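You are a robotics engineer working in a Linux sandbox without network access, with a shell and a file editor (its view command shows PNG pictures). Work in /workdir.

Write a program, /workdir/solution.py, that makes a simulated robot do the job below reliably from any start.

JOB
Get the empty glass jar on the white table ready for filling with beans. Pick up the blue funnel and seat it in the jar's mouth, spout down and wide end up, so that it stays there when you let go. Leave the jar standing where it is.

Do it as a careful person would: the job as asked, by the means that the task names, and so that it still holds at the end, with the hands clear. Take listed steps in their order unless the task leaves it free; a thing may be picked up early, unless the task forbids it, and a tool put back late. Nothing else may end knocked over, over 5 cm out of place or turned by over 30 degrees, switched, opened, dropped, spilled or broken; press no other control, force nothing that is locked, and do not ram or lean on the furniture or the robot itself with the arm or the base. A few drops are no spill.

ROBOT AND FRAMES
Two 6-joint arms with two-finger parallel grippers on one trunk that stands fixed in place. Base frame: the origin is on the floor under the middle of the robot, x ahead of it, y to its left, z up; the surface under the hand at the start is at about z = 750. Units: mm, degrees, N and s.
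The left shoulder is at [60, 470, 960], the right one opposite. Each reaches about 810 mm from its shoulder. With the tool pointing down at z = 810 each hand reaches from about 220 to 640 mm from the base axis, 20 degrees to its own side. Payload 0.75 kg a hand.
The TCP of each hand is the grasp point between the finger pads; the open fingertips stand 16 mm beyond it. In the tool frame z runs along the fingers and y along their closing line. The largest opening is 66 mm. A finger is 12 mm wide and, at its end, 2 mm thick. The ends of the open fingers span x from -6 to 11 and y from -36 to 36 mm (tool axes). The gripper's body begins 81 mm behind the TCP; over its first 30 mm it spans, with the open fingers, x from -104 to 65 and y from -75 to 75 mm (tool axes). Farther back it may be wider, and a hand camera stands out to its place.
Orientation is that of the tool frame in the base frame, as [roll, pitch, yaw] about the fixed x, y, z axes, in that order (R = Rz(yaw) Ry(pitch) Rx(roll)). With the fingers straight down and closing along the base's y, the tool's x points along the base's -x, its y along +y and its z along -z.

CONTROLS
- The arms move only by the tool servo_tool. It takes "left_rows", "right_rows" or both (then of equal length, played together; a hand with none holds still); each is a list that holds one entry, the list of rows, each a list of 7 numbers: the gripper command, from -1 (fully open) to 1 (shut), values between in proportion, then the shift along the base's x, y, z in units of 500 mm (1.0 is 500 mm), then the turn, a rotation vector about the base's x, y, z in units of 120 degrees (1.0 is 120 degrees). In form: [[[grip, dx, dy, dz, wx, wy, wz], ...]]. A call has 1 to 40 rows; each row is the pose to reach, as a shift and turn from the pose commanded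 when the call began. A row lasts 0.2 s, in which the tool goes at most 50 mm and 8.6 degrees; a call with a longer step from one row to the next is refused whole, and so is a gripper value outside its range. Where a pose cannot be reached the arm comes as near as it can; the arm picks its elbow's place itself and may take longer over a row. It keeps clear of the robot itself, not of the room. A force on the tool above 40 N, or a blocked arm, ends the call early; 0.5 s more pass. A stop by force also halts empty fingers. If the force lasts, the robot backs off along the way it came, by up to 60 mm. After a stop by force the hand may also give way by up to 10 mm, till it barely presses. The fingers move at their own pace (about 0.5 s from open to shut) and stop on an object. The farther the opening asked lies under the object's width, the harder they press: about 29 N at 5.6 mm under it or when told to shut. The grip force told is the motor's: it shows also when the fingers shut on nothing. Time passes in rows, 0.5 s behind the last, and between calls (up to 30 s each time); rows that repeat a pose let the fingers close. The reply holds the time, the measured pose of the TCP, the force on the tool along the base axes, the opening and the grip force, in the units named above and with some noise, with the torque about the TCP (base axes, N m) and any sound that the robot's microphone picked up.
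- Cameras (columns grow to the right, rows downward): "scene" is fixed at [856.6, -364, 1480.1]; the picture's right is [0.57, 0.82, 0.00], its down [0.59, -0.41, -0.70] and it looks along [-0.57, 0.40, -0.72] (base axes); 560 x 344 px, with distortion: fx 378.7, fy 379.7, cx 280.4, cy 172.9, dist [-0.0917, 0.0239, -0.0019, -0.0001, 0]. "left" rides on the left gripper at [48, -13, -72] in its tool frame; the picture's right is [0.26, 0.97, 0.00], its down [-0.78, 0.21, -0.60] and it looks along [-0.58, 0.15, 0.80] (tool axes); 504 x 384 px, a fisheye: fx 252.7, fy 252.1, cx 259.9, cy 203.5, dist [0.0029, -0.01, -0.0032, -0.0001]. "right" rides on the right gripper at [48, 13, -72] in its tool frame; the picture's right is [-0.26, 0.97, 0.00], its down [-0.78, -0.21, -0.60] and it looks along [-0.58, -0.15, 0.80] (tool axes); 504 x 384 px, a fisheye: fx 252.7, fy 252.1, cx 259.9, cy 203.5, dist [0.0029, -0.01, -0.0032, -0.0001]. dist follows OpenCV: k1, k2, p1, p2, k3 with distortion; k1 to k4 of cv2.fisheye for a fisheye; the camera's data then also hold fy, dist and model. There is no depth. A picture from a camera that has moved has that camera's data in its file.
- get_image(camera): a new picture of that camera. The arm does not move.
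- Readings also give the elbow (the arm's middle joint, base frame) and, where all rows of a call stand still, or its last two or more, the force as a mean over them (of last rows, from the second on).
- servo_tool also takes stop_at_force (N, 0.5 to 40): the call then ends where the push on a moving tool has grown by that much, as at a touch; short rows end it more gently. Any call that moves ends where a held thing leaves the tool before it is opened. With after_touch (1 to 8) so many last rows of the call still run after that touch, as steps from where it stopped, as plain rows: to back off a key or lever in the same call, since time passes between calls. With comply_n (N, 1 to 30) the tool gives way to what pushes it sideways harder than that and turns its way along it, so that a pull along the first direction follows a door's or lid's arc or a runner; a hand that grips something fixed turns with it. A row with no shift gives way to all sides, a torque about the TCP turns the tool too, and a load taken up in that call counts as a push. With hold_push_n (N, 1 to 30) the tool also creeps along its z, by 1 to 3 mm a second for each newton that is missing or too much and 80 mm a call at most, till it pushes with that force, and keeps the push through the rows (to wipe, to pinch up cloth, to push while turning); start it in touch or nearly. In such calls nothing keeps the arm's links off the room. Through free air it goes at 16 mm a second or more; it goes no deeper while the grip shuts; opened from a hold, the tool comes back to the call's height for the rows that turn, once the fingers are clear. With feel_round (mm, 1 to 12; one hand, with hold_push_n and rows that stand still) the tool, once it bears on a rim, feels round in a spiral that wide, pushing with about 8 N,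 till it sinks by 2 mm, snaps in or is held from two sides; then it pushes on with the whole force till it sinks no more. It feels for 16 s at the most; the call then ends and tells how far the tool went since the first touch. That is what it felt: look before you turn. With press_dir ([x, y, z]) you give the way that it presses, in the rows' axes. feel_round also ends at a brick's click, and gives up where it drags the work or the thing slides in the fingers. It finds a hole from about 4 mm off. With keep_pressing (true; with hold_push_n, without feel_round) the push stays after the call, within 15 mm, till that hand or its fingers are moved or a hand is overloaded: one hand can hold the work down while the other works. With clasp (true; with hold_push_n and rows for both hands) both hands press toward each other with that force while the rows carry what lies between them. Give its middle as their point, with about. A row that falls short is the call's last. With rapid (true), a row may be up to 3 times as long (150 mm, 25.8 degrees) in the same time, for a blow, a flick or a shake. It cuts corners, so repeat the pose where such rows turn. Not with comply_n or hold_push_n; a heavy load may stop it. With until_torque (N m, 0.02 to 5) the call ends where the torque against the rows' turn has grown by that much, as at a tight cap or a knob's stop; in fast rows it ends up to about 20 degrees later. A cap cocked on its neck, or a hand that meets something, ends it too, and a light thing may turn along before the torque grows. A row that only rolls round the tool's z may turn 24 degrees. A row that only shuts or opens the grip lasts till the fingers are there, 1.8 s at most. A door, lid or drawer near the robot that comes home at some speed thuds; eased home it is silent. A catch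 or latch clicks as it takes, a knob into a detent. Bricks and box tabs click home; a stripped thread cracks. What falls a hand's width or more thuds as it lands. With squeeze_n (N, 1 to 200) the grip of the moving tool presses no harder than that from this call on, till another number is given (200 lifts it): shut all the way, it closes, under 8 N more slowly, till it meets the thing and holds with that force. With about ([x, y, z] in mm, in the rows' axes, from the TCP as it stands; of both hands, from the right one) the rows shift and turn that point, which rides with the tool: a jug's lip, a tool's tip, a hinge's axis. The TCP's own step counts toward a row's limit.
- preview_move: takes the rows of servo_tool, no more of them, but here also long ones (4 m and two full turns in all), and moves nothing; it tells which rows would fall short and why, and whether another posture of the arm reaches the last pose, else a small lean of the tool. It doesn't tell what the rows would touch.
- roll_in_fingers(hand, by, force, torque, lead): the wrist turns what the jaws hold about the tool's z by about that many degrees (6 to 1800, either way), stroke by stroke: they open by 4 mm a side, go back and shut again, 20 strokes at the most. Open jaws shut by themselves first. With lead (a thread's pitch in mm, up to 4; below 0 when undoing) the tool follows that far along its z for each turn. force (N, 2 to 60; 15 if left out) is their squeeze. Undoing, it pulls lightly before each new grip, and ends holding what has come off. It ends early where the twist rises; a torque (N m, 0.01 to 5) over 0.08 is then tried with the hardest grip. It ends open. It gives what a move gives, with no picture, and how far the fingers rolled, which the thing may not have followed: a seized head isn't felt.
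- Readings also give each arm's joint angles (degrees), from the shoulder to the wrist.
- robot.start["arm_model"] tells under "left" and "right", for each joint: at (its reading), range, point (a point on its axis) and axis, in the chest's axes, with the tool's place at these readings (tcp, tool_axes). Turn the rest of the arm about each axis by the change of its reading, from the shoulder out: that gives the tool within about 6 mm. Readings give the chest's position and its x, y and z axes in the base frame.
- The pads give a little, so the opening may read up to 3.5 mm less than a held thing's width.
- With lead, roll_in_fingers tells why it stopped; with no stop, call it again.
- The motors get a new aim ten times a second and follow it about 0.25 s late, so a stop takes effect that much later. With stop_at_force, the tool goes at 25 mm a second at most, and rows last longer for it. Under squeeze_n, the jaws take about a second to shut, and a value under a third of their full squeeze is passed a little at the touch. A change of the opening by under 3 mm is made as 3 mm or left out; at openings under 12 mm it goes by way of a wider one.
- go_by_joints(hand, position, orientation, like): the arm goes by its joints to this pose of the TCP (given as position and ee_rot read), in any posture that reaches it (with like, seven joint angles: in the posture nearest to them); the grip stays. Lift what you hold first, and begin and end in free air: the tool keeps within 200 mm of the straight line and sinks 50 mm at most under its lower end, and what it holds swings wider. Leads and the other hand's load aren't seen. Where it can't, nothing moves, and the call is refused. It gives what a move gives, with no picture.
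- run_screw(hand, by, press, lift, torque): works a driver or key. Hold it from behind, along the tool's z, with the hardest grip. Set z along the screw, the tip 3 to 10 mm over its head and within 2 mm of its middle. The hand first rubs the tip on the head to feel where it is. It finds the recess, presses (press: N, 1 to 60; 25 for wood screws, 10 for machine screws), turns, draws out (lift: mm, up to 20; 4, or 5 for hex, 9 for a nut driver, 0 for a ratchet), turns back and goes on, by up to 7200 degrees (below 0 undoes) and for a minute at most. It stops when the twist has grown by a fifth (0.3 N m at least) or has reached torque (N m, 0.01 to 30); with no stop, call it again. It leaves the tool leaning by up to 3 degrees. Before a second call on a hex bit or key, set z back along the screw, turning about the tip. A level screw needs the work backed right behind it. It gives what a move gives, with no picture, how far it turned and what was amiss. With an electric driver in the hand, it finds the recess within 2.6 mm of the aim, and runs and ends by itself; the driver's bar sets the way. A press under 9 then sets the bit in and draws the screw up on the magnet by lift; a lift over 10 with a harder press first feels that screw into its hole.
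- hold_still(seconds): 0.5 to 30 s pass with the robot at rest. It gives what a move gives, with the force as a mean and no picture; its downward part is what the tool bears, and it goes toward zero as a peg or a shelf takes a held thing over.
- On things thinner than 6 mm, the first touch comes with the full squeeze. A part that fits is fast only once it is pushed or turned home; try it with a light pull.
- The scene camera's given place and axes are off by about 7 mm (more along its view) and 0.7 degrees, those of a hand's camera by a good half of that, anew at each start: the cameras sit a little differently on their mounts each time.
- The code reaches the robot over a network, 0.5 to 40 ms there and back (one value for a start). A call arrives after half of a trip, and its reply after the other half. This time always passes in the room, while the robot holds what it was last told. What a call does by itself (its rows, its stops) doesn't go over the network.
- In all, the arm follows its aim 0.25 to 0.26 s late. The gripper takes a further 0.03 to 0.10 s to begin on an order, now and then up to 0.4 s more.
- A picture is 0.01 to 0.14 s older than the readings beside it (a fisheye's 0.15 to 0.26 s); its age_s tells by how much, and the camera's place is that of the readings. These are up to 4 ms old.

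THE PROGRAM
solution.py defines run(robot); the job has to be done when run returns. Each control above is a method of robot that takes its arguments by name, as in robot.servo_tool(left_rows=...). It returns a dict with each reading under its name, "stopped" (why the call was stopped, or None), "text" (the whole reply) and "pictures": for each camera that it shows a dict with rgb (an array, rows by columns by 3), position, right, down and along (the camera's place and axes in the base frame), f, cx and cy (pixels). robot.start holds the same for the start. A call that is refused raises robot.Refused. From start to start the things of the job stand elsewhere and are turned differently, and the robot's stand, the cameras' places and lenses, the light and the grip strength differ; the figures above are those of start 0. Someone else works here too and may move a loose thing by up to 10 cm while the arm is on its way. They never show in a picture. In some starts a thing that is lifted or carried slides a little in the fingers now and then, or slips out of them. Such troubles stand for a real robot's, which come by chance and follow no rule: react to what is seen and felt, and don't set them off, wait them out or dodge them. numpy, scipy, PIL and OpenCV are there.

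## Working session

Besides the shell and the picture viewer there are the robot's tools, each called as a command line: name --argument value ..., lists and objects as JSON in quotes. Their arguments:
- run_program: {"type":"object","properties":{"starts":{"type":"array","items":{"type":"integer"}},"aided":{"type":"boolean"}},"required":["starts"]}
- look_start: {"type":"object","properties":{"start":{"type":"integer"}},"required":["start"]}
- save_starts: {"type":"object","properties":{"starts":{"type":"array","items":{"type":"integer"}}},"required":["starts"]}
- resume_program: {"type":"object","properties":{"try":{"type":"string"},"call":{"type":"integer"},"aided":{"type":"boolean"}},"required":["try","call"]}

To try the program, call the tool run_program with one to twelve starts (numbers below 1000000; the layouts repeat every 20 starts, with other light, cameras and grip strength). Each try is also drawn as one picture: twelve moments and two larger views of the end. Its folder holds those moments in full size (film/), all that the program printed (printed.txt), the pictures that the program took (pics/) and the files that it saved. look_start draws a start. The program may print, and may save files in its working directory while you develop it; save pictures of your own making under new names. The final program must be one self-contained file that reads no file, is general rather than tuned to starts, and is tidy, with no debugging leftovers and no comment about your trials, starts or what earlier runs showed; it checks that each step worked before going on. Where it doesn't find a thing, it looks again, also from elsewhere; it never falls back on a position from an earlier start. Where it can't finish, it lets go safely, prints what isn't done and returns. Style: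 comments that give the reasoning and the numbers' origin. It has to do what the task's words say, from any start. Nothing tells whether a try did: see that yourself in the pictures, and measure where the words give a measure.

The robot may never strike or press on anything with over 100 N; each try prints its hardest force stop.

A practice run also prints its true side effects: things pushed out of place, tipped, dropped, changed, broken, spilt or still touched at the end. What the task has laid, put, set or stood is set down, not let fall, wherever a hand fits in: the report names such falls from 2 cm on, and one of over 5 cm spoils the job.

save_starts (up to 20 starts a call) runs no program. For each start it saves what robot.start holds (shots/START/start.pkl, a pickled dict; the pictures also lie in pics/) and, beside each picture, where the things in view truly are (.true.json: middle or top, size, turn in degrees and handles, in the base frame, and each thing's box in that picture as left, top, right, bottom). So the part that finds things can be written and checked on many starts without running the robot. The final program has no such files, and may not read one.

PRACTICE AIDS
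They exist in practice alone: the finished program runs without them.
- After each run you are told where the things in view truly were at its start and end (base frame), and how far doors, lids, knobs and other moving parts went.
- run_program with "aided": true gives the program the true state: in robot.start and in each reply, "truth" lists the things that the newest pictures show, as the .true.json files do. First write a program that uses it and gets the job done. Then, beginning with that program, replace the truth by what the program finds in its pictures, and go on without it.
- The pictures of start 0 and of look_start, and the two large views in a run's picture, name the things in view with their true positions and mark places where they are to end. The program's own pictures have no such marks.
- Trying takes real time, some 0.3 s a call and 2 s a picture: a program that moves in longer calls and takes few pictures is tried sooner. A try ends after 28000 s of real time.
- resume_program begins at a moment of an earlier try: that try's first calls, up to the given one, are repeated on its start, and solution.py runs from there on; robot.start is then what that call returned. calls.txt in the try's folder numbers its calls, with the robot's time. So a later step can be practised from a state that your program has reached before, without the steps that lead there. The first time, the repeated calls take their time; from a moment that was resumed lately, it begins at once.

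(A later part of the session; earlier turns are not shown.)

run_program --starts '[2,3,4,5,6,7,8,9,10,18]'

```text
start 2: the program ran to its end; ended at 110 s after 99 calls; force stops 0; side effects: none; picture: runs/007_start2/film.png
truly, at the start (base frame, mm): funnel middle [604.0, 269.0, 786.0], turned 165.0 degrees; glass jar middle [508.0, -117.0, 806.0], turned -85.0 degrees
truly, at the end (base frame, mm): funnel middle [513.0, -119.0, 855.0], turned 162.0 degrees; jar top [508.0, -117.0, 756.0], turned -85.0 degrees; sponge middle [415.0, 566.0, 766.0]; bowl middle [575.0, 565.0, 779.0], turned -90.0 degrees; flour scoop middle [292.0, -745.0, 771.0], turned -10.0 degrees; glass stopper middle [602.0, -413.0, 772.0], turned -90.0 degrees
 F [370.9 -41.  818.2] ax [-1.2  0.9] tilt 1 yaw 166
  play right t 89.4 n 2 miss [1.3 1.8 0.3] w 3.1 F [-8.7, -12.2, 0.9] 
[35] hold match 0.85 w 3.1 slid [-1.9  0.8 -1.6] [-2.  -0.   2.4] | F [372.7 -41.1 820.2] ax [-1.6 -1.3] tilt 2 yaw 164
  play right t 92.2 n 10 miss [ 0.   0.3 -4.5] w 3.1 F [0.7, 1.2, -9.0] 
[36] hold match 0.72 w 3.1 slid [-0.1 -0.1 -0.1] [-0.1 -0.1  0.1] | F [372.8 -40.9 954.6] ax [-1.5 -0.9] tilt 2 yaw 164
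  play right t 94.7 n 8 miss [-0.4  1.3 -1.1] w 3.1 F [-23.4, -19.1, -7.1] 
[37] hold match 0.79 w 3.1 slid [ 0.  -0.1 -0.1] [-0.2 -0.2  0.3] | F [540.3 -66.2 961.2] ax [ 0.2 -0.8] tilt 1 yaw 160
  find jar [ 513.7 -119.9  859.9] [-0.8  1. ] 0.54
[37] sight jar | J [ 513.7 -119.9  859.9] ax [-0.8  1. ]
  play right t 97.5 n 5 miss [ 0.2 -0.6 -6.9] w 3.1 F [20.6, 16.2, 1.9] 
  play right t 98.4 n 1 miss [0.8 0.2 2.3] w 3.1 F [9.6, 6.9, -3.5] 
[38] hold match 0.79 w 3.1 slid [ 0.1  0.1 -0. ] [-0.1 -0.1  0.1] | F [ 512.9 -117.7  961.7] ax [-1.1  1.2] tilt 2 yaw 160
[38] jar h 70.0 found 0.48 seen 0.45 moved [ 1.5 -1.1 -0.1] error 0.1 1.4 72.5 | J [ 515.2 -120.9  859.3] ax [-1.1  1.1]
  play right t 100.0 n 4 miss [-3.6 -1.2  4.3] w 3.1 F [3.0, 2.4, 5.2] 
  play right t 101.0 n 1 miss [ 0.9 -0.7  0.4] w 3.1 F [-16.9, -12.6, -3.3] 
[39] hold match 0.79 w 3.1 slid [-0.   0.   0.2] [ 0.1  0.2 -0.1] | F [ 514.5 -119.8  919.6] ax [-0.9  1. ] tilt 1 yaw 160
[39] jar h 30 found 0.52 seen 0.38 moved [-0.6  0.4 -0.1] error 0.7 2.2 30.4 | J [ 513.9 -119.8  859.1] ax [-1.6  1.1]
  play right t 102.2 n 2 miss [-0.4 -0.6  0.3] w 3.1 F [3.0, 1.0, 6.4] 
[40] hold match 0.76 w 3.1 slid [ 0.1 -0.  -0.2] [-0.1 -0.3  0.2] | F [ 511.8 -119.3  899.4] ax [-1.5  1.2] tilt 2 yaw 160
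[40] jar h 10 found 0.47 seen 0.32 moved [ 0.2 -0.4  0.5] error 0.4 0.7 9.8 | J [ 513.5 -119.8  859.7] ax [-2.   1.2]
  play right t 103.3 n 1 miss [ 0.8  0.1 -1.2] w 3.1 F [2.2, 0.7, 5.9] 
[41] hold match 0.78 w 3.1 slid [-0.  -0.1  0.1] [ 0. -0.  0.] | F [ 512.7 -118.7  889.9] ax [-2.1  1.2] tilt 2 yaw 160
[41] jar h 1.5 found 0.48 seen 0.31 moved [-0.2 -0.3  0.7] error 0.2 0.8 -0.5 | J [ 513.1 -119.9  860.4] ax [-2.3  1.4]
  play right t 105.2 n 2 miss [-0.1 -0.1 -0.3] w 36.1 F [3.2, 3.5, 1.1] 
  play right t 106.9 n 5 miss [-0.5  1.6 -3.4] w 36.1 F [1.8, 1.0, -8.0] 
[42] seated match 0.84 error 0.4 1.6 -2.8 | F [ 513.5 -119.6  887.7] ax [-2.3  1.8] tilt 3 yaw 161
  play right t 110.3 n 13 miss [ 1.2  1.7 17.6] w 36.1 F [12.1, 1.4, 4.4] 
The funnel sits in the jar's mouth.

start 3: the program ran to its end; ended at 40 s after 34 calls; force stops 0; side effects: none; picture: runs/007_start3/film.png
truly, at the start (base frame, mm): funnel middle [347.0, 102.0, 786.0], turned -156.0 degrees; glass jar middle [425.0, -140.0, 806.0], turned 68.0 degrees
truly, at the end (base frame, mm): funnel middle [429.0, -140.0, 855.0], turned -180.0 degrees; sponge middle [315.0, 566.0, 766.0]; bowl middle [475.0, 565.0, 779.0], turned -90.0 degrees; glass stopper middle [502.0, -413.0, 772.0], turned -90.0 degrees; flour scoop middle [192.0, -745.0, 771.0], turned -10.0 degrees; kitchen scale middle [419.0, -746.0, 759.0], turned -92.0 degrees; glass jar middle [425.0, -140.0, 806.0], turned 68.0 degrees; kitchen scale tare button middle [331.0, -798.0, 769.0], slid to -0.0 (shut 0.0, open 2.0)
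truly, parts that move: kitchen scale tare button slides from 0 (shut) to 2 (open) mm: -0 at the start, -0 to -0 on the way, -0 at the end
-0.4] w 35.9 F [-9.3, -19.3, 3.4] 
[7] close in 0 match 0.86 moved [1.8 0.3] | F [340.9 109.2 829.5] ax [-0.3 -3.4] tilt 3 yaw -157
  play right t 20.1 n 2 miss [0.5 0.4 0.1] w 3.2 F [-8.4, -17.8, 2.9] 
[8] hold match 0.83 w 3.2 slid [-3.1 -1.7  0.4] [-0.8  0.9  4.9] | F [344.4 108.3 830.1] ax [ 2.  -5.6] tilt 6 yaw -161
  play right t 22.8 n 9 miss [ 2.7  1.  -6.5] w 3.2 F [-1.2, -3.5, -8.8] 
[9] hold match 0.80 w 3.2 slid [ 0.1 -0.4 -0.4] [-0.5  0.3  0.1] | F [347.2 108.9 954.2] ax [ 2.8 -5.2] tilt 6 yaw -161
  play right t 25.1 n 7 miss [-1.9  1.7 11.1] w 3.0 F [9.9, 17.1, 1.1] 
  play right t 26.0 n 1 miss [ 0.2 -1.9  1.8] w 3.2 F [0.3, 1.0, 5.3] 
[10] hold match 0.80 w 3.2 slid [-0.1  0.2  0.1] [-0.1 -0.1  0.3] | F [380.  -51.4 963.8] ax [-0.1 -0.2] tilt 0 yaw 179
  find jar [ 424.3 -128.4  863.9] [-1.  -2.4] 0.52
[10] sight jar | J [ 424.3 -128.4  863.9] ax [-1.  -2.4]
  play right t 29.6 n 8 miss [-0.3 -0.2 -0.6] w 3.2 F [11.4, 13.3, 0.4] 
[11] hold match 0.79 w 3.2 slid [-0.  -0.1  0. ] [-0.1  0.2  0.1] | F [ 422.5 -132.9  965.8] ax [-0.7 -2.5] tilt 3 yaw 180
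[11] jar h 70.0 found 0.44 seen 0.39 moved [ 3.8 -1.1  1.5] error 0.3 4.2 68.0 | J [ 428.1 -129.6  868. ] ax [-1.  -2.5]
  play right t 31.3 n 4 miss [-0.5 -1.6  0.4] w 3.2 F [2.1, 3.6, 6.9] 
[12] hold match 0.81 w 3.2 slid [ 0.  -0.1 -0. ] [ 0.  -0.2  0.1] | F [ 425.9 -135.5  928.3] ax [-1.3 -2.6] tilt 3 yaw 180
[12] jar h 30 found 0.45 seen 0.28 moved [-1.2  0.3 -0.1] error 0.3 2.0 30.6 | J [ 426.2 -130.9  867.8] ax [-1.  -2.6]
  play right t 32.7 n 2 miss [ 0.2  0.2 -1.1] w 3.2 F [1.5, 1.6, 6.4] 
[13] hold match 0.81 w 3.2 slid [-0.1  0.   0.1] [-0.   0.2 -0.2] | F [ 425.6 -133.5  906.5] ax [-0.7 -2.5] tilt 3 yaw -180
[13] jar h 10 found 0.44 seen 0.27 moved [-0.5  0.6  1.1] error 0.1 0.9 7.8 | J [ 425.3 -131.3  868.8] ax [-0.9 -2.6]
  play right t 33.8 n 1 miss [-0.3 -0.1  0.9] w 3.2 F [3.4, 3.7, 7.6] 
[14] hold match 0.81 w 3.2 slid [ 0.4  0.1 -0.1] [ 0.1 -0.9  0.8] | F [ 423.9 -133.   901. ] ax [-1.7 -2.6] tilt 3 yaw 179
[14] jar h 1.5 found 0.41 seen 0.26 moved [-0.3 -0.2  0.2] error 0.9 0.4 2.0 | J [ 424.9 -131.8  869. ] ax [-0.8 -2.6]
  play right t 35.4 n 2 miss [-0.1 -0.2 -0.4] w 36.3 F [1.2, 1.7, 6.6] 
  play right t 37.1 n 5 miss [-1.5 -0.5  1.2] w 36.3 F [-0.3, -1.6, -9.8] 
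[15] seated match 0.85 error 1.6 2.6 -1.5 | F [ 425.4 -131.2  897.6] ax [-2.4 -2.8] tilt 4 yaw 179
  play right t 40.4 n 12 miss [ 2.3  2.4 10.4] w 36.3 F [10.7, 0.7, 4.2] 
The funnel sits in the jar's mouth.

start 4: the program ran to its end; ended at 48 s after 39 calls; force stops 0; side effects: none; picture: runs/007_start4/film.png
truly, at the start (base frame, mm): funnel middle [314.0, 214.0, 786.0], turned 175.0 degrees; glass jar middle [399.0, -41.0, 806.0], turned 48.0 degrees; bowl middle [602.0, -32.0, 779.0], turned -90.0 degrees; sponge middle [315.0, 516.0, 766.0]
truly, at the end (base frame, mm): funnel middle [396.0, -45.0, 856.0], turned 58.0 degrees; jar top [399.0, -41.0, 756.0], turned 48.0 degrees; sponge middle [315.0, 516.0, 766.0]; bowl middle [475.0, 515.0, 779.0], turned -90.0 degrees; glass stopper middle [502.0, -463.0, 772.0], turned -90.0 degrees
w -180
  play left t 26.0 n 10 miss [ 3.3 -2.6 -1. ] w 2.8 F [1.2, -2.0, -8.2] 
[10] hold match 0.76 w 2.8 slid [ 0.5 -0.7  0.5] [-0.6 -1.2  2. ] | F [304.9 205.  958. ] ax [-0.1  0.6] tilt 1 yaw 178
  play left t 30.6 n 18 miss [  0.6  -0.5 -10. ] w 2.8 F [-14.2, 23.0, -5.6] 
  play left t 31.5 n 1 miss [ 1.3 -1.4 -4.9] w 2.8 F [18.5, -28.5, 4.8] 
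[11] hold match 0.75 w 2.8 slid [-0.4  0.3 -0.2] [ 0.1  0.4 -0.5] | F [404.1 -46.5 957.1] ax [ 0.3 -0.6] tilt 1 yaw 60
  find jar [386.9 -50.9 855. ] [0.9 6.4] 0.4
[11] sight jar | J [386.9 -50.9 855. ] ax [0.9 6.4]
  play left t 33.7 n 2 miss [-0.9  2.3 -1.2] w 2.8 F [14.5, -23.2, 1.9] 
[12] hold match 0.76 w 2.8 slid [ 0.2  0.1 -0.1] [ 0.1 -0.  -0.3] | F [388.  -36.7 953.7] ax [1.3 6.2] tilt 6 yaw 60
[12] jar h 70.0 found 0.57 seen 0.48 moved [ 4.8 -5.5  8.1] error 0.2 11.2 61.3 | J [391.9 -55.8 863.7] ax [1.3 6. ]
  play left t 35.0 n 2 miss [ 1.1 -0.   7. ] w 2.8 F [-11.3, 16.5, -4.1] 
  play left t 36.0 n 1 miss [-0.4 -0.1  0.2] w 2.8 F [-13.5, 20.6, -5.1] 
[13] hold match 0.77 w 2.8 slid [ 0.2 -0.1 -0.1] [ 0.   0.1 -0.3] | F [393.5 -46.3 962.5] ax [1.3 5.8] tilt 6 yaw 60
[13] jar h 70.0 found 0.49 seen 0.58 moved [-1.   1.2  2.8] error 0.2 0.5 67.3 | J [390.7 -55.6 865.8] ax [1.5 5.7]
  play left t 37.7 n 4 miss [-1.   1.3 -1.3] w 2.8 F [1.0, -3.1, 5.4] 
[14] hold match 0.77 w 2.8 slid [-0.1 -0.1 -0. ] [ 0.  -0.1 -0. ] | F [392.3 -44.5 923.9] ax [1.7 5.7] tilt 6 yaw 60
[14] jar h 30 found 0.54 seen 0.43 moved [ 1.  -0.4  2.8] error 0.5 3.1 26.0 | J [392.7 -52.3 868.4] ax [2.1 5.7]
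  play left t 39.0 n 2 miss [-1.  -0.   0.3] w 2.8 F [-5.1, 6.5, 3.8] 
[15] hold match 0.77 w 2.8 slid [-0.   0.1 -0.1] [-0.1 -0.   0.1] | F [393.7 -46.9 908.3] ax [2.  5.5] tilt 6 yaw 60
[15] jar h 10 found 0.49 seen 0.40 moved [0.  0.6 1.2] error 0.5 1.1 9.0 | J [393.3 -50.1 869.4] ax [2.5 5.8]
  play left t 40.2 n 1 miss [1.1 0.3 1.3] w 2.8 F [0.5, -1.1, 5.5] 
[16] hold match 0.77 w 2.8 slid [-0.  0. -0.] [ 0.   0.1 -0.2] | F [395.9 -46.1 902.1] ax [2.7 6. ] tilt 7 yaw 60
[16] jar h 1.5 found 0.48 seen 0.38 moved [ 0.6 -0.4  1.6] error 0.2 0.5 1.3 | J [394.2 -49.7 871.1] ax [2.4 6. ]
  play left t 41.7 n 2 miss [ 0.4  0.5 -0.8] w 35.7 F [1.9, -1.9, 5.5] 
  play left t 43.5 n 5 miss [ 0.3 -1.6 -7. ] w 35.7 F [-0.2, -2.2, -8.2] 
[17] seated match 0.81 error 2.0 5.7 -5.6 | F [393.  -53.5 896. ] ax [2.4 4. ] tilt 5 yaw 60
  play left t 48.2 n 19 miss [ 3.6 -0.8 22.8] w 35.7 F [13.3, -1.4, 5.0] 
The funnel sits in the jar's mouth.

start 5: the program ran to its end; ended at 47 s after 38 calls; force stops 0; side effects: none; picture: runs/007_start5/film.png
truly, at the start (base frame, mm): funnel middle [422.0, 243.0, 786.0], turned -44.0 degrees; glass jar middle [456.0, 10.0, 806.0], turned -29.0 degrees; sponge middle [415.0, 566.0, 766.0]
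truly, at the end (base frame, mm): funnel middle [451.0, 9.0, 856.0], turned 12.0 degrees; jar top [456.0, 10.0, 756.0], turned -29.0 degrees; sponge middle [415.0, 566.0, 766.0]; flour scoop middle [292.0, -745.0, 771.0], turned -10.0 degrees; bowl middle [575.0, 565.0, 779.0], turned -90.0 degrees; glass stopper middle [602.0, -413.0, 772.0], turned -90.0 degrees
-2.1] [ 3.1 -0.  -0.1] | F [426.4 239.9 823.3] ax [4.2 2. ] tilt 5 yaw -45
  play left t 25.9 n 10 miss [ 0.1 -0.4 -3.1] w 2.2 F [-1.7, 0.4, -9.0] 
[9] hold match 0.79 w 2.2 slid [-0.3  0.2  0.4] [ 0.  -1.9 -5.6] | F [427.  239.1 957.1] ax [4.2 3.1] tilt 5 yaw -39
  play left t 28.8 n 10 miss [ 1.   0.9 -3.9] w 2.2 F [-22.8, 24.9, -8.0] 
  play left t 29.7 n 1 miss [ 0.7 -0.8 -8.6] w 2.2 F [25.1, -28.4, 6.1] 
  play left t 30.6 n 1 miss [ 0.6  0.5 -0. ] w 2.2 F [27.3, -27.3, 6.4] 
[10] hold match 0.92 w 2.2 slid [ 1.  -0.1  4.4] [-0.5 -2.4 -0.6] | F [451.9   4.1 957.6] ax [-2.4 -0.4] tilt 2 yaw 11
  find jar [459.   17.4 858.8] [-1.4 -0.9] 0.4
[10] sight jar | J [459.   17.4 858.8] ax [-1.4 -0.9]
  play left t 32.1 n 2 miss [-0.2 -0.1  1.1] w 2.2 F [24.4, -25.7, 4.2] 
[11] hold match 0.92 w 2.2 slid [-0.1 -0.  -0. ] [ 0.1 -0.  -0.1] | F [456.5  15.8 959.8] ax [-1.5 -0.5] tilt 2 yaw 10
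[11] jar h 70.0 found 0.55 seen 0.43 moved [-0.8 -0.1  1.2] error 0.5 0.5 70.1 | J [458.3  17.4 859.7] ax [-1.1 -0.8]
  play left t 33.8 n 4 miss [-1.5  2.1  2.4] w 2.2 F [8.9, -10.5, 5.6] 
  play left t 34.8 n 1 miss [-0.3 -0.6  6.1] w 2.2 F [-21.4, 22.4, -6.2] 
  play left t 35.7 n 1 miss [-0.4 -0.4 -0.1] w 2.2 F [-1.3, 1.1, 4.0] 
[12] hold match 0.91 w 2.2 slid [ 0. -0.  0.] [-0.1 -0.1  0. ] | F [456.   15.6 919.7] ax [-1.3 -0.7] tilt 1 yaw 10
[12] jar h 30 found 0.53 seen 0.34 moved [ 0.9 -0.6  1.3] error 0.1 1.0 28.7 | J [458.4  16.3 861. ] ax [-1.3 -0.6]
  play left t 37.0 n 2 miss [ 0.4  0.7 -0.4] w 2.2 F [3.9, -4.3, 5.8] 
[13] hold match 0.92 w 2.2 slid [ 0.2 -0.   0. ] [ 0.1 -0.1 -0.1] | F [457.3  16.3 900.5] ax [-1.3 -0.5] tilt 1 yaw 10
[13] jar h 10 found 0.49 seen 0.26 moved [ 0.9 -0.3  1.3] error 0.2 1.2 8.3 | J [458.9  15.8 862.2] ax [-1.4 -0.6]
  play left t 38.1 n 1 miss [ 0.   0.4 -0.7] w 2.2 F [4.8, -4.2, 6.9] 
[14] hold match 0.91 w 2.2 slid [ 0.  -0.  -0.1] [ 0.  -0.1 -0. ] | F [457.9  15.7 893.1] ax [-1.3 -0.5] tilt 1 yaw 10
[14] jar h 1.5 found 0.41 seen 0.24 moved [ 0.1  0.1 -0.7] error 0.5 0.3 1.6 | J [458.8  15.8 861.6] ax [-1.7 -0.3]
  play left t 40.0 n 2 miss [-0.1 -0.1 -0.1] w 36.0 F [-6.3, 5.6, -3.2] 
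  play left t 41.7 n 5 miss [-0.  -0.  -8.6] w 36.0 F [-1.9, 0.2, -9.4] 
  play left t 42.7 n 1 miss [ 0.9 -0.   0.1] w 36.0 F [-1.8, 0.8, -8.8] 
[15] seated match 0.81 error 2.9 1.4 -4.2 | F [459.1  16.4 887.3] ax [ 1.  -1.4] tilt 2 yaw 11
  play left t 46.5 n 15 miss [ 2.7 -0.4 24.9] w 36.0 F [13.5, -1.0, 6.0] 
The funnel sits in the jar's mouth.

start 6: the program ran to its end; ended at 115 s after 101 calls; force stops 0; side effects: none; picture: runs/007_start6/film.png
truly, at the start (base frame, mm): funnel middle [563.0, 96.0, 786.0], turned -66.0 degrees; glass jar middle [478.0, -139.0, 806.0], turned -177.0 degrees; glass stopper middle [502.0, -413.0, 772.0], turned -90.0 degrees
truly, at the end (base frame, mm): funnel middle [475.0, -135.0, 855.0], turned -43.0 degrees; jar top [478.0, -139.0, 756.0], turned -177.0 degrees; sponge middle [315.0, 566.0, 766.0]; bowl middle [475.0, 565.0, 779.0], turned -90.0 degrees; glass stopper middle [502.0, -413.0, 772.0], turned -90.0 degrees; flour scoop middle [192.0, -745.0, 771.0], turned -10.0 degrees; kitchen scale middle [419.0, -746.0, 759.0], turned -92.0 degrees
truly, parts that move: kitchen scale tare button slides from 0 (shut) to 2 (open) mm: -0 at the start, -0 to -0 on the way, -0 at the end
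 w 35.9 F [9.2, 18.1, -2.3] 
[36] close in 0 match 0.83 moved [0.8 0.1] | F [360.1  70.8 818.5] ax [-4.1  0.3] tilt 4 yaw -47
  play right t 93.4 n 2 miss [-0.6  0.1 -0.1] w 2.4 F [7.8, 14.7, -0.7] 
[37] hold match 0.86 w 2.4 slid [-3.2 -1.3 -2. ] [ 2.9  0.2 -4.6] | F [358.7  73.7 820.9] ax [-7.2 -1. ] tilt 7 yaw -43
  play right t 96.2 n 10 miss [ 0.8  5.3 -5.5] w 2.4 F [-3.9, -6.2, -9.4] 
[38] hold match 0.82 w 2.4 slid [0.4 0.6 0.3] [ 1.3 -1.7 -2.6] | F [359.3  78.4 953.9] ax [-7.1 -2.3] tilt 7 yaw -40
  play right t 99.2 n 11 miss [ 0.1 -1.5  2.5] w 2.4 F [21.4, 15.5, 2.2] 
[39] hold match 0.78 w 2.4 slid [0.  0.  0.1] [-0.  0. -0.] | F [ 527.6 -109.4  964.2] ax [ 1.2 -0.9] tilt 2 yaw -41
  find jar [ 484.9 -135.2  856. ] [-2.3  2.1] 0.52
[39] sight jar | J [ 484.9 -135.2  856. ] ax [-2.3  2.1]
  play right t 101.9 n 5 miss [-1.4  0.5  4.5] w 2.4 F [19.1, 14.1, 3.3] 
[40] hold match 0.81 w 2.4 slid [ 0.1 -0.1 -0. ] [ 0.1 -0.   0.3] | F [ 479.1 -130.6  961.6] ax [-2.4  1.7] tilt 3 yaw -40
[40] jar h 70.0 found 0.49 seen 0.66 moved [-1.1  0.1  0.5] error 0.7 0.3 74.2 | J [ 483.4 -134.7  857.6] ax [-2.6  2.4]
  play right t 103.6 n 4 miss [-1.2 -1.2  2.7] w 2.4 F [3.0, 1.4, 5.4] 
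  play right t 104.5 n 1 miss [0.  0.4 0. ] w 2.4 F [-16.5, -12.1, -4.2] 
[41] hold match 0.80 w 2.4 slid [-0.2  0.2  0. ] [-0.   0.1  0. ] | F [ 478.4 -129.9  917.4] ax [-2.7  2.6] tilt 4 yaw -40
[41] jar h 30 found 0.50 seen 0.53 moved [-0.9  1.1  1.1] error 0.2 0.9 28.7 | J [ 480.6 -131.8  858.7] ax [-2.9  2.6]
  play right t 105.8 n 2 miss [ 0. -1.  1.] w 2.4 F [4.3, 3.4, 6.4] 
[42] hold match 0.82 w 2.4 slid [ 0.  -0.1 -0. ] [ 0.   0.1 -0. ] | F [ 477.7 -130.   899.6] ax [-3.   2.7] tilt 4 yaw -40
[42] jar h 10 found 0.48 seen 0.48 moved [-0.7 -0.9  0.4] error 0.1 0.9 10.6 | J [ 478.9 -131.9  859.1] ax [-3.   2.6]
  play right t 106.8 n 1 miss [-0.3  0.6 -0.1] w 2.4 F [4.6, 2.2, 5.9] 
[43] hold match 0.82 w 2.4 slid [-0.1  0.1 -0.1] [ 0.  -0.  -0.1] | F [ 476.5 -129.5  890.5] ax [-2.9  2.7] tilt 4 yaw -40
[43] jar h 1.5 found 0.46 seen 0.45 moved [-0.2  0.2  0.2] error 0.2 0.3 1.3 | J [ 478.2 -131.3  859.3] ax [-3.1  2.6]
  play right t 108.3 n 2 miss [-0.2  0.1 -1. ] w 36.5 F [2.8, 1.9, 6.1] 
  play right t 110.0 n 5 miss [-0.4  0.6 -4. ] w 36.5 F [-1.9, -3.4, -9.5] 
[44] seated match 0.82 error 2.2 4.9 -2.0 | F [ 480.9 -132.1  887.5] ax [-4.2  0.6] tilt 4 yaw -42
  play right t 114.7 n 19 miss [ 3.   1.4 15.7] w 36.5 F [12.4, 2.0, 6.8] 
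The funnel sits in the jar's mouth.

start 7: the program ran to its end; ended at 102 s after 96 calls; force stops 0; side effects: none; picture: runs/007_start7/film.png
truly, at the start (base frame, mm): funnel middle [551.0, 139.0, 786.0], turned -74.0 degrees; glass jar middle [561.0, -65.0, 806.0], turned 91.0 degrees
truly, at the end (base frame, mm): funnel middle [560.0, -60.0, 856.0], turned -79.0 degrees; jar top [561.0, -65.0, 756.0], turned 91.0 degrees; sponge middle [365.0, 566.0, 766.0]; bowl middle [525.0, 565.0, 779.0], turned -90.0 degrees; glass stopper middle [552.0, -413.0, 772.0], turned -90.0 degrees; flour scoop middle [242.0, -745.0, 771.0], turned -10.0 degrees
truly, parts that move: kitchen scale tare button slides from 0 (shut) to 2 (open) mm: -0 at the start, -0 to -0 on the way, -0 at the end
3.1 slid [-0.2  0.5 -0.9] [-0.3  0.2  0.3] | F [383.9  -2.2 959.6] ax [-0.6 -1.8] tilt 2 yaw -75
  play right t 82.2 n 8 miss [ 1.1 -2.7  1. ] w 3.1 F [-24.4, -16.1, -6.5] 
[34] hold match 0.84 w 3.1 slid [-0.2  0.1  0.1] [ 0.2  0.  -0.1] | F [555.  -76.4 963.2] ax [-0.3 -0.7] tilt 1 yaw -80
  find jar [558.7 -59.2 864.1] [ 2.8 -2.4] 0.47
[34] sight jar | J [558.7 -59.2 864.1] ax [ 2.8 -2.4]
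  play right t 84.5 n 2 miss [-0.6  1.4 -0.8] w 3.1 F [-25.3, -17.3, -6.6] 
[35] hold match 0.82 w 3.1 slid [ 0.  -0.2 -0.3] [ 0.  -0.2  0.1] | F [563.2 -61.9 963. ] ax [ 3.3 -2.4] tilt 4 yaw -80
[35] jar h 70.0 found 0.53 seen 0.78 moved [0.2 0.6 0.1] error 0.6 0.9 69.0 | J [558.7 -58.5 864.2] ax [ 2.7 -2.4]
  play right t 86.2 n 4 miss [-1.7  0.1 -9.2] w 2.7 F [29.6, 21.9, 1.2] 
  play right t 87.1 n 1 miss [1.4 1.4 4.8] w 3.1 F [-4.6, -1.8, -8.2] 
  play right t 88.0 n 1 miss [-0.4 -1.2 -3.3] w 2.7 F [25.3, 19.0, 0.3] 
  play right t 89.0 n 1 miss [-0.9 -0.7 -2.4] w 2.7 F [-4.3, -3.5, -6.9] 
[36] hold match 0.83 w 2.7 slid [-0.   0.1  0.1] [ 0.1  0.  -0.1] | F [562.4 -63.4 921.3] ax [ 2.8 -2.2] tilt 4 yaw -80
[36] jar h 30 found 0.45 seen 0.65 moved [-0.6 -0.6  0.3] error 0.2 0.5 26.9 | J [560.  -60.7 864.5] ax [ 2.7 -2.4]
  play right t 90.3 n 2 miss [-1.6 -0.9 -5.8] w 2.7 F [21.7, 14.7, 2.7] 
  play right t 91.2 n 1 miss [-0.6  0.8  2.9] w 3.1 F [-11.7, -7.0, -6.3] 
  play right t 92.1 n 1 miss [1.5 0.6 7.2] w 3.1 F [-17.1, -12.5, -5.1] 
  play right t 93.1 n 1 miss [-0.3  0.   0.8] w 3.1 F [12.5, 8.2, 4.9] 
[37] hold match 0.84 w 3.1 slid [ 0.2 -0.1  0.2] [ 0.1 -0.  -0.1] | F [562.6 -63.3 905. ] ax [ 2.6 -2.5] tilt 4 yaw -80
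[37] jar h 10 found 0.44 seen 0.60 moved [-0.7 -0.2 -1.6] error 0.3 0.6 12.2 | J [560.1 -61.7 862.9] ax [ 2.7 -2.3]
  play right t 94.2 n 1 miss [-0.7  2.2  5.7] w 3.1 F [-11.7, -7.5, 0.4] 
  play right t 95.1 n 1 miss [-1.1  0.3  0.3] w 3.1 F [5.9, 3.8, 5.3] 
[38] hold match 0.83 w 3.1 slid [-0.2  0.4 -0.3] [-0.2 -0.1  0.2] | F [560.5 -62.9 895. ] ax [ 2.9 -2.5] tilt 4 yaw -80
[38] jar h 1.5 found 0.41 seen 0.53 moved [ 0.1  0.1 -0.2] error 0.2 1.8 2.3 | J [560.6 -62.  862.7] ax [ 2.7 -2.5]
  play right t 96.6 n 2 miss [-0.3 -1.  -1.1] w 35.9 F [-23.6, -15.5, -2.5] 
  play right t 98.4 n 5 miss [ 1.8  0.7 -4.2] w 35.9 F [-1.2, 0.0, -8.8] 
[39] seated match 0.84 error 1.9 4.1 0.7 | F [559.6 -60.7 893.5] ax [ 2.  -4.2] tilt 5 yaw -80
  play right t 102.4 n 16 miss [ 4.6  0.1 24.8] w 35.9 F [12.1, 0.2, 6.0] 
The funnel sits in the jar's mouth.

start 8: the program ran to its end; ended at 83 s after 61 calls; force stops 0; side effects: none; picture: runs/007_start8/film.png
truly, at the start (base frame, mm): funnel middle [339.0, 252.0, 786.0], turned -1.0 degrees; jar top [443.0, 112.0, 756.0], turned 60.0 degrees; glass stopper middle [502.0, -463.0, 772.0], turned -90.0 degrees; sponge middle [315.0, 516.0, 766.0]; bowl middle [475.0, 515.0, 779.0], turned -90.0 degrees; glass jar middle [443.0, 112.0, 806.0], turned 60.0 degrees; kitchen scale middle [419.0, -796.0, 759.0], turned -92.0 degrees
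truly, at the end (base frame, mm): funnel middle [442.0, 116.0, 856.0], turned -72.0 degrees; jar top [443.0, 112.0, 756.0], turned 60.0 degrees; sponge middle [315.0, 516.0, 766.0]; bowl middle [475.0, 515.0, 779.0], turned -90.0 degrees; glass stopper middle [502.0, -463.0, 772.0], turned -90.0 degrees
] 
[17] close in 0 match 0.68 moved [1.4 0.1] | F [378.4 342.4 786.2] ax [12.1 46.4] tilt 57 yaw -32
  play left t 61.3 n 2 miss [0.9 0.2 0.3] w 2.3 F [-2.7, -0.6, -3.5] 
[18] hold match 0.83 w 2.3 slid [-3.8 -2.2 -1.9] [-3.7  0.1  7.2] | F [380.6 340.6 790.1] ax [11.4 44.6] tilt 53 yaw -38
  play left t 64.1 n 10 miss [ 6.4 -1.3 -1.5] w 2.3 F [-0.3, 0.3, -9.3] 
[19] hold match 0.83 w 2.3 slid [0.5 0.9 0.8] [0.3 0.4 0.1] | F [386.9 339.5 936.1] ax [12.  44.5] tilt 54 yaw -39
  play left t 67.6 n 13 miss [ -3.2   0.2 -11.1] w 2.0 F [-18.4, 21.7, -5.9] 
  play left t 68.6 n 1 miss [ 1.1 -1.2 -0.4] w 2.0 F [-5.8, 6.8, -8.7] 
[20] hold match 0.85 w 2.0 slid [-0.2  0.6  4. ] [ 0.9 -0.1 -0.5] | F [465.9 105.8 957.8] ax [0.6 0.5] tilt 1 yaw -70
  find jar [454.2 104.1 861.6] [-4.5 -3.2] 0.46
[20] sight jar | J [454.2 104.1 861.6] ax [-4.5 -3.2]
  play left t 70.8 n 2 miss [ 0.6  2.3 -4.3] w 2.0 F [19.1, -24.4, 3.8] 
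[21] hold match 0.85 w 2.0 slid [-0.3  0.  -0.3] [-0.1  0.5 -0.5] | F [447.2 100.3 959.2] ax [-4.  -4.2] tilt 6 yaw -70
[21] jar h 70.0 found 0.56 seen 0.55 moved [ 0.9 -0.8  0. ] error 1.6 2.5 65.9 | J [455.  103.2 863.6] ax [-4.8 -2.8]
  play left t 72.3 n 3 miss [-1.7  1.8 -0.1] w 2.0 F [17.4, -22.8, 1.5] 
[22] hold match 0.83 w 2.0 slid [ 0.3 -0.1  0. ] [-0.2 -0.4  0.4] | F [445.1 100.6 923.1] ax [-5.1 -2.7] tilt 6 yaw -70
[22] jar h 30 found 0.52 seen 0.47 moved [-0.1  0.2 -0.2] error 0.3 2.1 30.1 | J [451.9 101.7 863.3] ax [-5.2 -2.4]
  play left t 73.7 n 2 miss [0.  0.6 6.3] w 2.0 F [3.5, -4.7, 5.8] 
  play left t 74.6 n 1 miss [0.3 0.3 1. ] w 2.0 F [-13.2, 20.2, -3.5] 
[23] hold match 0.80 w 2.0 slid [-0.1 -0.1  0.1] [0.2 0.  0.1] | F [446.7  99.3 903.9] ax [-5.4 -2.1] tilt 6 yaw -70
[23] jar h 10 found 0.56 seen 0.44 moved [-0.   0.2  0.9] error 0.1 0.5 10.1 | J [450.1 101.1 864. ] ax [-5.4 -2.3]
  play left t 75.7 n 1 miss [-0.   0.1  1.6] w 2.0 F [3.5, -3.1, 6.2] 
[24] hold match 0.81 w 2.0 slid [-0.1  0.1 -0.1] [-0.1  0.1 -0.2] | F [446.3  99.6 896.9] ax [-5.3 -2.2] tilt 6 yaw -70
[24] jar h 1.5 found 0.56 seen 0.41 moved [-0.2  0.3  1.2] error 0.3 0.4 1.9 | J [449.  101.1 865.2] ax [-5.6 -2.1]
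  play left t 77.3 n 2 miss [-0.1 -0.1 -1.2] w 36.0 F [1.1, -1.2, 5.5] 
  play left t 79.0 n 5 miss [ 0.9 -0.3 -7.6] w 36.0 F [0.4, 0.6, -10.0] 
[25] seated match 0.85 error 1.0 4.6 -1.2 | F [450.2 102.4 894.3] ax [-5.9 -1.2] tilt 6 yaw -71
  play left t 82.9 n 15 miss [-0.1 -2.9 19.8] w 36.0 F [13.9, -2.0, 5.5] 
The funnel sits in the jar's mouth.

start 9: the program ran to its end; ended at 73 s after 52 calls; force stops 0; side effects: none; picture: runs/007_start9/film.png
truly, at the start (base frame, mm): funnel middle [471.0, -45.0, 786.0], turned -54.0 degrees; jar top [347.0, -227.0, 756.0], turned 6.0 degrees; glass jar middle [347.0, -227.0, 806.0], turned 6.0 degrees
truly, at the end (base frame, mm): funnel middle [344.0, -223.0, 856.0], turned -51.0 degrees; sponge middle [315.0, 566.0, 766.0]; bowl middle [475.0, 565.0, 779.0], turned -90.0 degrees; glass stopper middle [502.0, -413.0, 772.0], turned -90.0 degrees; glass jar middle [347.0, -227.0, 806.0], turned 6.0 degrees; flour scoop middle [192.0, -745.0, 771.0], turned -10.0 degrees; kitchen scale middle [419.0, -746.0, 759.0], turned -92.0 degrees; kitchen scale tare button middle [332.0, -798.0, 769.0], slid to -0.0 (shut 0.0, open 2.0)
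truly, parts that move: kitchen scale tare button slides from 0 (shut) to 2 (open) mm: -0 at the start, -0 to -0 on the way, -0 at the end
w 36.0 F [1.9, 6.3, 4.9] 
[14] close in 0 match 0.77 moved [2.1 0.5] | F [407.7  20.7 797.7] ax [-28.7  34.5] tilt 52 yaw -49
  play right t 48.7 n 2 miss [ 1.8 -0.2  0.3] w 2.3 F [0.2, 0.9, 5.0] 
[15] hold match 0.80 w 2.3 slid [-1.8  1.5 -2.3] [ 3.3 -0.8 -4.8] | F [404.6  21.4 798.7] ax [-32.4  31.1] tilt 52 yaw -44
  play right t 51.9 n 11 miss [ 0.1  0.3 -8. ] w 2.3 F [-6.1, -14.1, -7.0] 
[16] hold match 0.78 w 2.3 slid [-1.2 -0.6 -0.1] [ 0.1 -0.  -0.5] | F [404.4  23.1 949. ] ax [-32.4  31.4] tilt 52 yaw -42
  play right t 55.6 n 14 miss [-1.1  0.3 10.9] w 2.3 F [16.5, 6.7, 1.7] 
  play right t 56.6 n 1 miss [-1.3  0.3  3.2] w 2.3 F [2.6, -0.2, 6.4] 
[17] hold match 0.79 w 2.3 slid [0.  0.1 0. ] [-0.  -0.1 -0.8] | F [ 433.7 -248.4  965.5] ax [-0.3 -0.6] tilt 1 yaw -49
  find jar [ 346.9 -218.8  867.7] [-0.3 -3. ] 0.49
[17] sight jar | J [ 346.9 -218.8  867.7] ax [-0.3 -3. ]
  play right t 60.0 n 8 miss [ 1.2  0.1 -1.3] w 2.3 F [14.6, 5.6, -1.0] 
[18] hold match 0.82 w 2.3 slid [ 0.1 -0.2  0. ] [-0.5 -0.3 -0.7] | F [ 347.7 -223.8  965.2] ax [-0.2 -2.4] tilt 2 yaw -49
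[18] jar h 70.0 found 0.54 seen 0.78 moved [-1.3  1.4  0.3] error 0.4 3.3 68.1 | J [ 345.6 -217.4  867.3] ax [-0.4 -2.7]
  play right t 61.7 n 4 miss [-1.8 -1.2  1.5] w 2.3 F [2.1, -0.9, 6.8] 
[19] hold match 0.82 w 2.3 slid [ 0.   0.1 -0. ] [0.1 0.1 0.2] | F [ 343.  -223.2  928.7] ax [-0.5 -2.9] tilt 3 yaw -50
[19] jar h 30 found 0.44 seen 0.69 moved [ 1.5 -0.4 -0.5] error 0.1 3.3 32.2 | J [ 346.8 -219.6  866.6] ax [-0.5 -2.8]
  play right t 63.0 n 2 miss [-0.3 -0.2  0.1] w 2.3 F [2.9, 1.9, 7.3] 
[20] hold match 0.81 w 2.3 slid [-0.   0.   0.2] [0.4 0.  0.3] | F [ 345.8 -222.7  906.5] ax [-0.7 -3.1] tilt 3 yaw -50
[20] jar h 10 found 0.43 seen 0.58 moved [ 0.4  0.1 -0.8] error 0.5 0.8 10.8 | J [ 347.1 -220.5  865.8] ax [-0.5 -2.6]
  play right t 64.2 n 1 miss [-0.7 -0.5 -0.8] w 2.3 F [-2.6, -2.6, 5.6] 
[21] hold match 0.70 w 2.3 slid [-0.1 -1.2  2.1] [ 1.1 -0.6 -2.6] | F [ 346.9 -221.6  894.4] ax [-1.8 -4. ] tilt 4 yaw -48
[21] jar h 1.5 found 0.42 seen 0.53 moved [ 0.4 -0.1  0.2] error 1.9 1.5 -1.5 | J [ 347.4 -221.   866. ] ax [-0.5 -2.5]
  play right t 66.2 n 2 miss [ 0.5  0.1 -0.3] w 36.0 F [-2.0, -0.5, 0.0] 
  play right t 67.9 n 5 miss [-0.1  0.8 -0.1] w 36.0 F [-1.3, 1.4, -10.2] 
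[22] seated match 0.78 error 0.5 3.1 0.8 | F [ 346.7 -219.5  896.9] ax [-0.1 -2.8] tilt 3 yaw -51
  play right t 72.8 n 20 miss [4.6 2.2 3.6] w 36.0 F [3.7, 1.4, -6.8] 
The funnel sits in the jar's mouth.

start 10: the program ran to its end; ended at 62 s after 51 calls; force stops 0; side effects: none; picture: runs/007_start10/film.png
truly, at the start (base frame, mm): funnel middle [301.0, -101.0, 786.0], turned -98.0 degrees; glass stopper middle [502.0, -463.0, 772.0], turned -90.0 degrees; glass jar middle [437.0, -174.0, 806.0], turned -95.0 degrees; bowl middle [562.0, -185.0, 779.0], turned -90.0 degrees
truly, at the end (base frame, mm): funnel middle [437.0, -169.0, 855.0], turned -95.0 degrees; jar top [437.0, -174.0, 756.0], turned -95.0 degrees; sponge middle [315.0, 516.0, 766.0]; bowl middle [475.0, 515.0, 779.0], turned -90.0 degrees; glass stopper middle [502.0, -463.0, 772.0], turned -90.0 degrees; glass jar middle [437.0, -174.0, 806.0], turned -95.0 degrees
38.5 -29.6 822.7] ax [-3.2  1.9] tilt 4 yaw -94
  play right t 41.3 n 1 miss [1.  1.  0.3] w 36.0 F [-5.3, -15.3, 2.1] 
[15] close in 0 match 0.84 moved [0.7 0.1] | F [338.3 -29.3 823.3] ax [-3.2  2.1] tilt 4 yaw -94
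  play right t 42.7 n 2 miss [-0.2  0.2 -0.1] w 2.2 F [-2.9, -6.9, 3.4] 
[16] hold match 0.86 w 2.2 slid [-3.2  1.2 -1.9] [ 3.4 -0.5 -6.2] | F [337.2 -26.  825.1] ax [-7.1  3. ] tilt 8 yaw -89
  play right t 45.5 n 10 miss [-0.2  1.5 -4.7] w 2.2 F [0.5, 0.3, -7.3] 
[17] hold match 0.83 w 2.2 slid [0.2 0.1 0.3] [ 0.4 -0.8 -0.9] | F [337.  -24.5 955.5] ax [-7.5  2.7] tilt 8 yaw -87
  play right t 48.4 n 10 miss [-1.6 -0.1  1.5] w 2.2 F [16.0, 12.7, 2.8] 
[18] hold match 0.85 w 2.2 slid [-0.6  0.3 -0.5] [-0.3  1.2  1. ] | F [ 499.5 -197.8  963.2] ax [ 1.6 -0.1] tilt 2 yaw -91
  find jar [ 442.  -178.1  857.2] [-2.   2.1] 0.55
[18] sight jar | J [ 442.  -178.1  857.2] ax [-2.   2.1]
  play right t 51.3 n 6 miss [-0.1  0.2  3.2] w 2.2 F [11.9, 10.8, 0.9] 
[19] hold match 0.82 w 2.2 slid [ 0.5 -0.2  0.4] [ 0.4 -1.  -1.2] | F [ 438.3 -174.5  963. ] ax [-2.8  1.4] tilt 3 yaw -89
[19] jar h 70.0 found 0.52 seen 0.62 moved [3.4 2.7 2. ] error 1.3 4.2 71.0 | J [ 445.1 -175.1  862.1] ax [-2.   2.4]
  play right t 53.0 n 4 miss [-1.3 -1.5  0.9] w 2.2 F [2.2, 0.1, 5.0] 
[20] hold match 0.85 w 2.2 slid [ 0.1 -0.1  0.1] [-0.1 -0.2 -0.1] | F [ 440.4 -172.5  923.2] ax [-2.4  2.4] tilt 3 yaw -90
[20] jar h 30 found 0.55 seen 0.50 moved [-0.4  1.3  0.6] error 0.4 3.0 30.5 | J [ 443.3 -172.1  862.8] ax [-2.   2.5]
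  play right t 54.4 n 2 miss [-0.7  1.  -0.1] w 2.2 F [1.3, 1.2, 4.8] 
[21] hold match 0.85 w 2.2 slid [-0.   0.   0.1] [-0.  0.  0.] | F [ 440.4 -168.7  902.3] ax [-1.6  2.6] tilt 3 yaw -90
[21] jar h 10 found 0.54 seen 0.45 moved [-0.5  0.4  0.7] error 0.4 0.7 8.8 | J [ 442.1 -170.8  863.6] ax [-2.   2.6]
  play right t 55.5 n 1 miss [-0.9  0.5 -0.6] w 2.2 F [2.4, 0.8, 5.1] 
[22] hold match 0.84 w 2.2 slid [ 0. -0. -0.] [0.  0.  0.1] | F [ 439.9 -168.4  894.6] ax [-2.3  2.5] tilt 3 yaw -90
[22] jar h 1.5 found 0.48 seen 0.44 moved [-0.1  0.4 -0. ] error 0.3 0.7 1.2 | J [ 441.8 -170.1  863.5] ax [-2.1  2.7]
  play right t 57.0 n 2 miss [-0.3 -0.1 -0.4] w 36.3 F [1.4, 0.9, 4.2] 
  play right t 58.7 n 5 miss [0.2 0.9 0.1] w 36.3 F [1.2, -0.4, -8.5] 
[23] seated match 0.85 error 0.3 4.7 -2.9 | F [ 444.1 -172.3  890.8] ax [-2.   2.4] tilt 3 yaw -92
  play right t 61.9 n 12 miss [ 1.5  2.6 10.6] w 36.3 F [10.6, 1.4, 3.7] 
The funnel sits in the jar's mouth.

start 18: the program ran to its end; ended at 56 s after 48 calls; force stops 0; side effects: none; picture: runs/007_start18/film.png
truly, at the start (base frame, mm): funnel middle [255.0, 14.0, 777.0], turned -94.0 degrees; jar top [336.0, -168.0, 756.0], turned 145.0 degrees; glass jar middle [336.0, -168.0, 806.0], turned 145.0 degrees; bowl middle [522.0, -135.0, 779.0], turned -90.0 degrees
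truly, at the end (base frame, mm): funnel middle [338.0, -166.0, 856.0], turned -119.0 degrees; glass stopper middle [552.0, -413.0, 772.0], turned -90.0 degrees; flour scoop middle [242.0, -745.0, 771.0], turned -10.0 degrees; glass jar middle [336.0, -168.0, 806.0], turned 145.0 degrees; kitchen scale middle [469.0, -746.0, 759.0], turned -92.0 degrees; kitchen scale tare button middle [381.0, -798.0, 769.0], slid to -0.0 (shut 0.0, open 2.0)
truly, parts that move: kitchen scale tare button slides from 0 (shut) to 2 (open) mm: -0 at the start, -0 to -0 on the way, -0 at the end
0.4] 
  play left t 32.4 n 1 miss [-0.4 -0.1 -3.8] w 3.2 F [8.4, -31.5, 2.7] 
[11] hold match 0.89 w 3.2 slid [-0.1  0.2  0.4] [ 0.1 -0.4  1.5] | F [ 246.5 -161.3  957.8] ax [-0.6  0.1] tilt 1 yaw -121
  find jar [ 332.2 -163.8  858.1] [2.3 0.2] 0.44
[11] sight jar | J [ 332.2 -163.8  858.1] ax [2.3 0.2]
  play left t 35.8 n 8 miss [-0.5  1.6  8.1] w 3.2 F [-15.6, 32.8, -7.4] 
  play left t 36.7 n 1 miss [-0.4  0.5 -0.9] w 3.2 F [-14.2, 31.3, -5.5] 
[12] hold match 0.86 w 3.2 slid [ 0.1  0.2 -0.2] [ 0.3 -0.3  0.1] | F [ 335.9 -162.8  960.8] ax [2.6 0.5] tilt 3 yaw -120
[12] jar h 70.0 found 0.59 seen 0.60 moved [ 0.4 -5.2  0.6] error 0.1 5.5 68.5 | J [ 332.5 -169.   862.3] ax [2.5 0.4]
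  play left t 38.4 n 4 miss [-0.6 -0.  -1.2] w 3.2 F [1.5, -2.1, 5.4] 
[13] hold match 0.89 w 3.2 slid [-0.1  0.  -0.2] [-0.2  0.2 -0.6] | F [ 336.1 -168.3  921.1] ax [2.8 0.1] tilt 3 yaw -119
[13] jar h 30 found 0.45 seen 0.56 moved [ 1.3  1.  -0.7] error 0.7 2.0 29.5 | J [ 335.4 -167.8  861.6] ax [2.2 0.5]
  play left t 39.7 n 2 miss [ 0.3 -0.6 -3.8] w 3.2 F [13.9, -31.2, 1.5] 
  play left t 40.7 n 1 miss [ 0.3  1.  -4.2] w 3.2 F [8.6, -22.5, -2.4] 
  play left t 41.6 n 1 miss [-0.5  0.2 -3. ] w 3.2 F [16.0, -33.7, -1.4] 
  play left t 42.5 n 1 miss [ 0.6  0.3 -0.6] w 3.2 F [12.0, -30.0, -1.7] 
[14] hold match 0.82 w 3.2 slid [-0.2 -0.   0.4] [ 0.1 -0.3  1. ] | F [ 338.3 -167.3  900.9] ax [1.6 0.7] tilt 2 yaw -121
[14] jar h 10 found 0.43 seen 0.50 moved [0.9 0.2 0.6] error 0.8 0.4 8.6 | J [ 337.1 -167.4  862.3] ax [2.4 0.5]
  play left t 43.7 n 1 miss [ 0.3 -1.5  7.5] w 3.2 F [6.2, -15.7, 3.6] 
  play left t 44.6 n 1 miss [-0.3  1.7  5.1] w 3.2 F [-13.7, 31.5, -2.4] 
  play left t 45.5 n 1 miss [-0.6 -0.1  1.1] w 3.2 F [-13.8, 30.0, -2.0] 
[15] hold match 0.75 w 3.2 slid [-0.1 -0.   0.1] [-0.2  0.1  0.1] | F [ 338.2 -167.3  894.8] ax [2.3 0.4] tilt 2 yaw -120
[15] jar h 1.5 found 0.42 seen 0.46 moved [-0.3 -0.2  0.4] error 0.3 0.3 2.1 | J [ 337.1 -167.5  862.7] ax [2.4 0.7]
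  play left t 47.1 n 2 miss [-0.3 -1.1  0.6] w 36.2 F [-10.7, 25.2, -1.2] 
  play left t 48.6 n 4 miss [  0.1  -1.  -10.9] w 36.2 F [14.9, -33.3, 0.4] 
  play left t 49.5 n 1 miss [-0.5  1.1 -4.1] w 36.2 F [9.3, -18.7, -2.2] 
[16] seated match 0.83 error 2.8 3.6 -0.6 | F [ 336.1 -168.3  892.2] ax [2.7 3.5] tilt 4 yaw -118
  play left t 54.8 n 22 miss [ 3.6 -0.5 31.9] w 36.2 F [14.3, -0.9, 6.8] 
  play left t 55.9 n 2 miss [-0.8 -0.1  1.5] w 36.2 F [13.8, -0.8, 7.0] 
The funnel sits in the jar's mouth.
```

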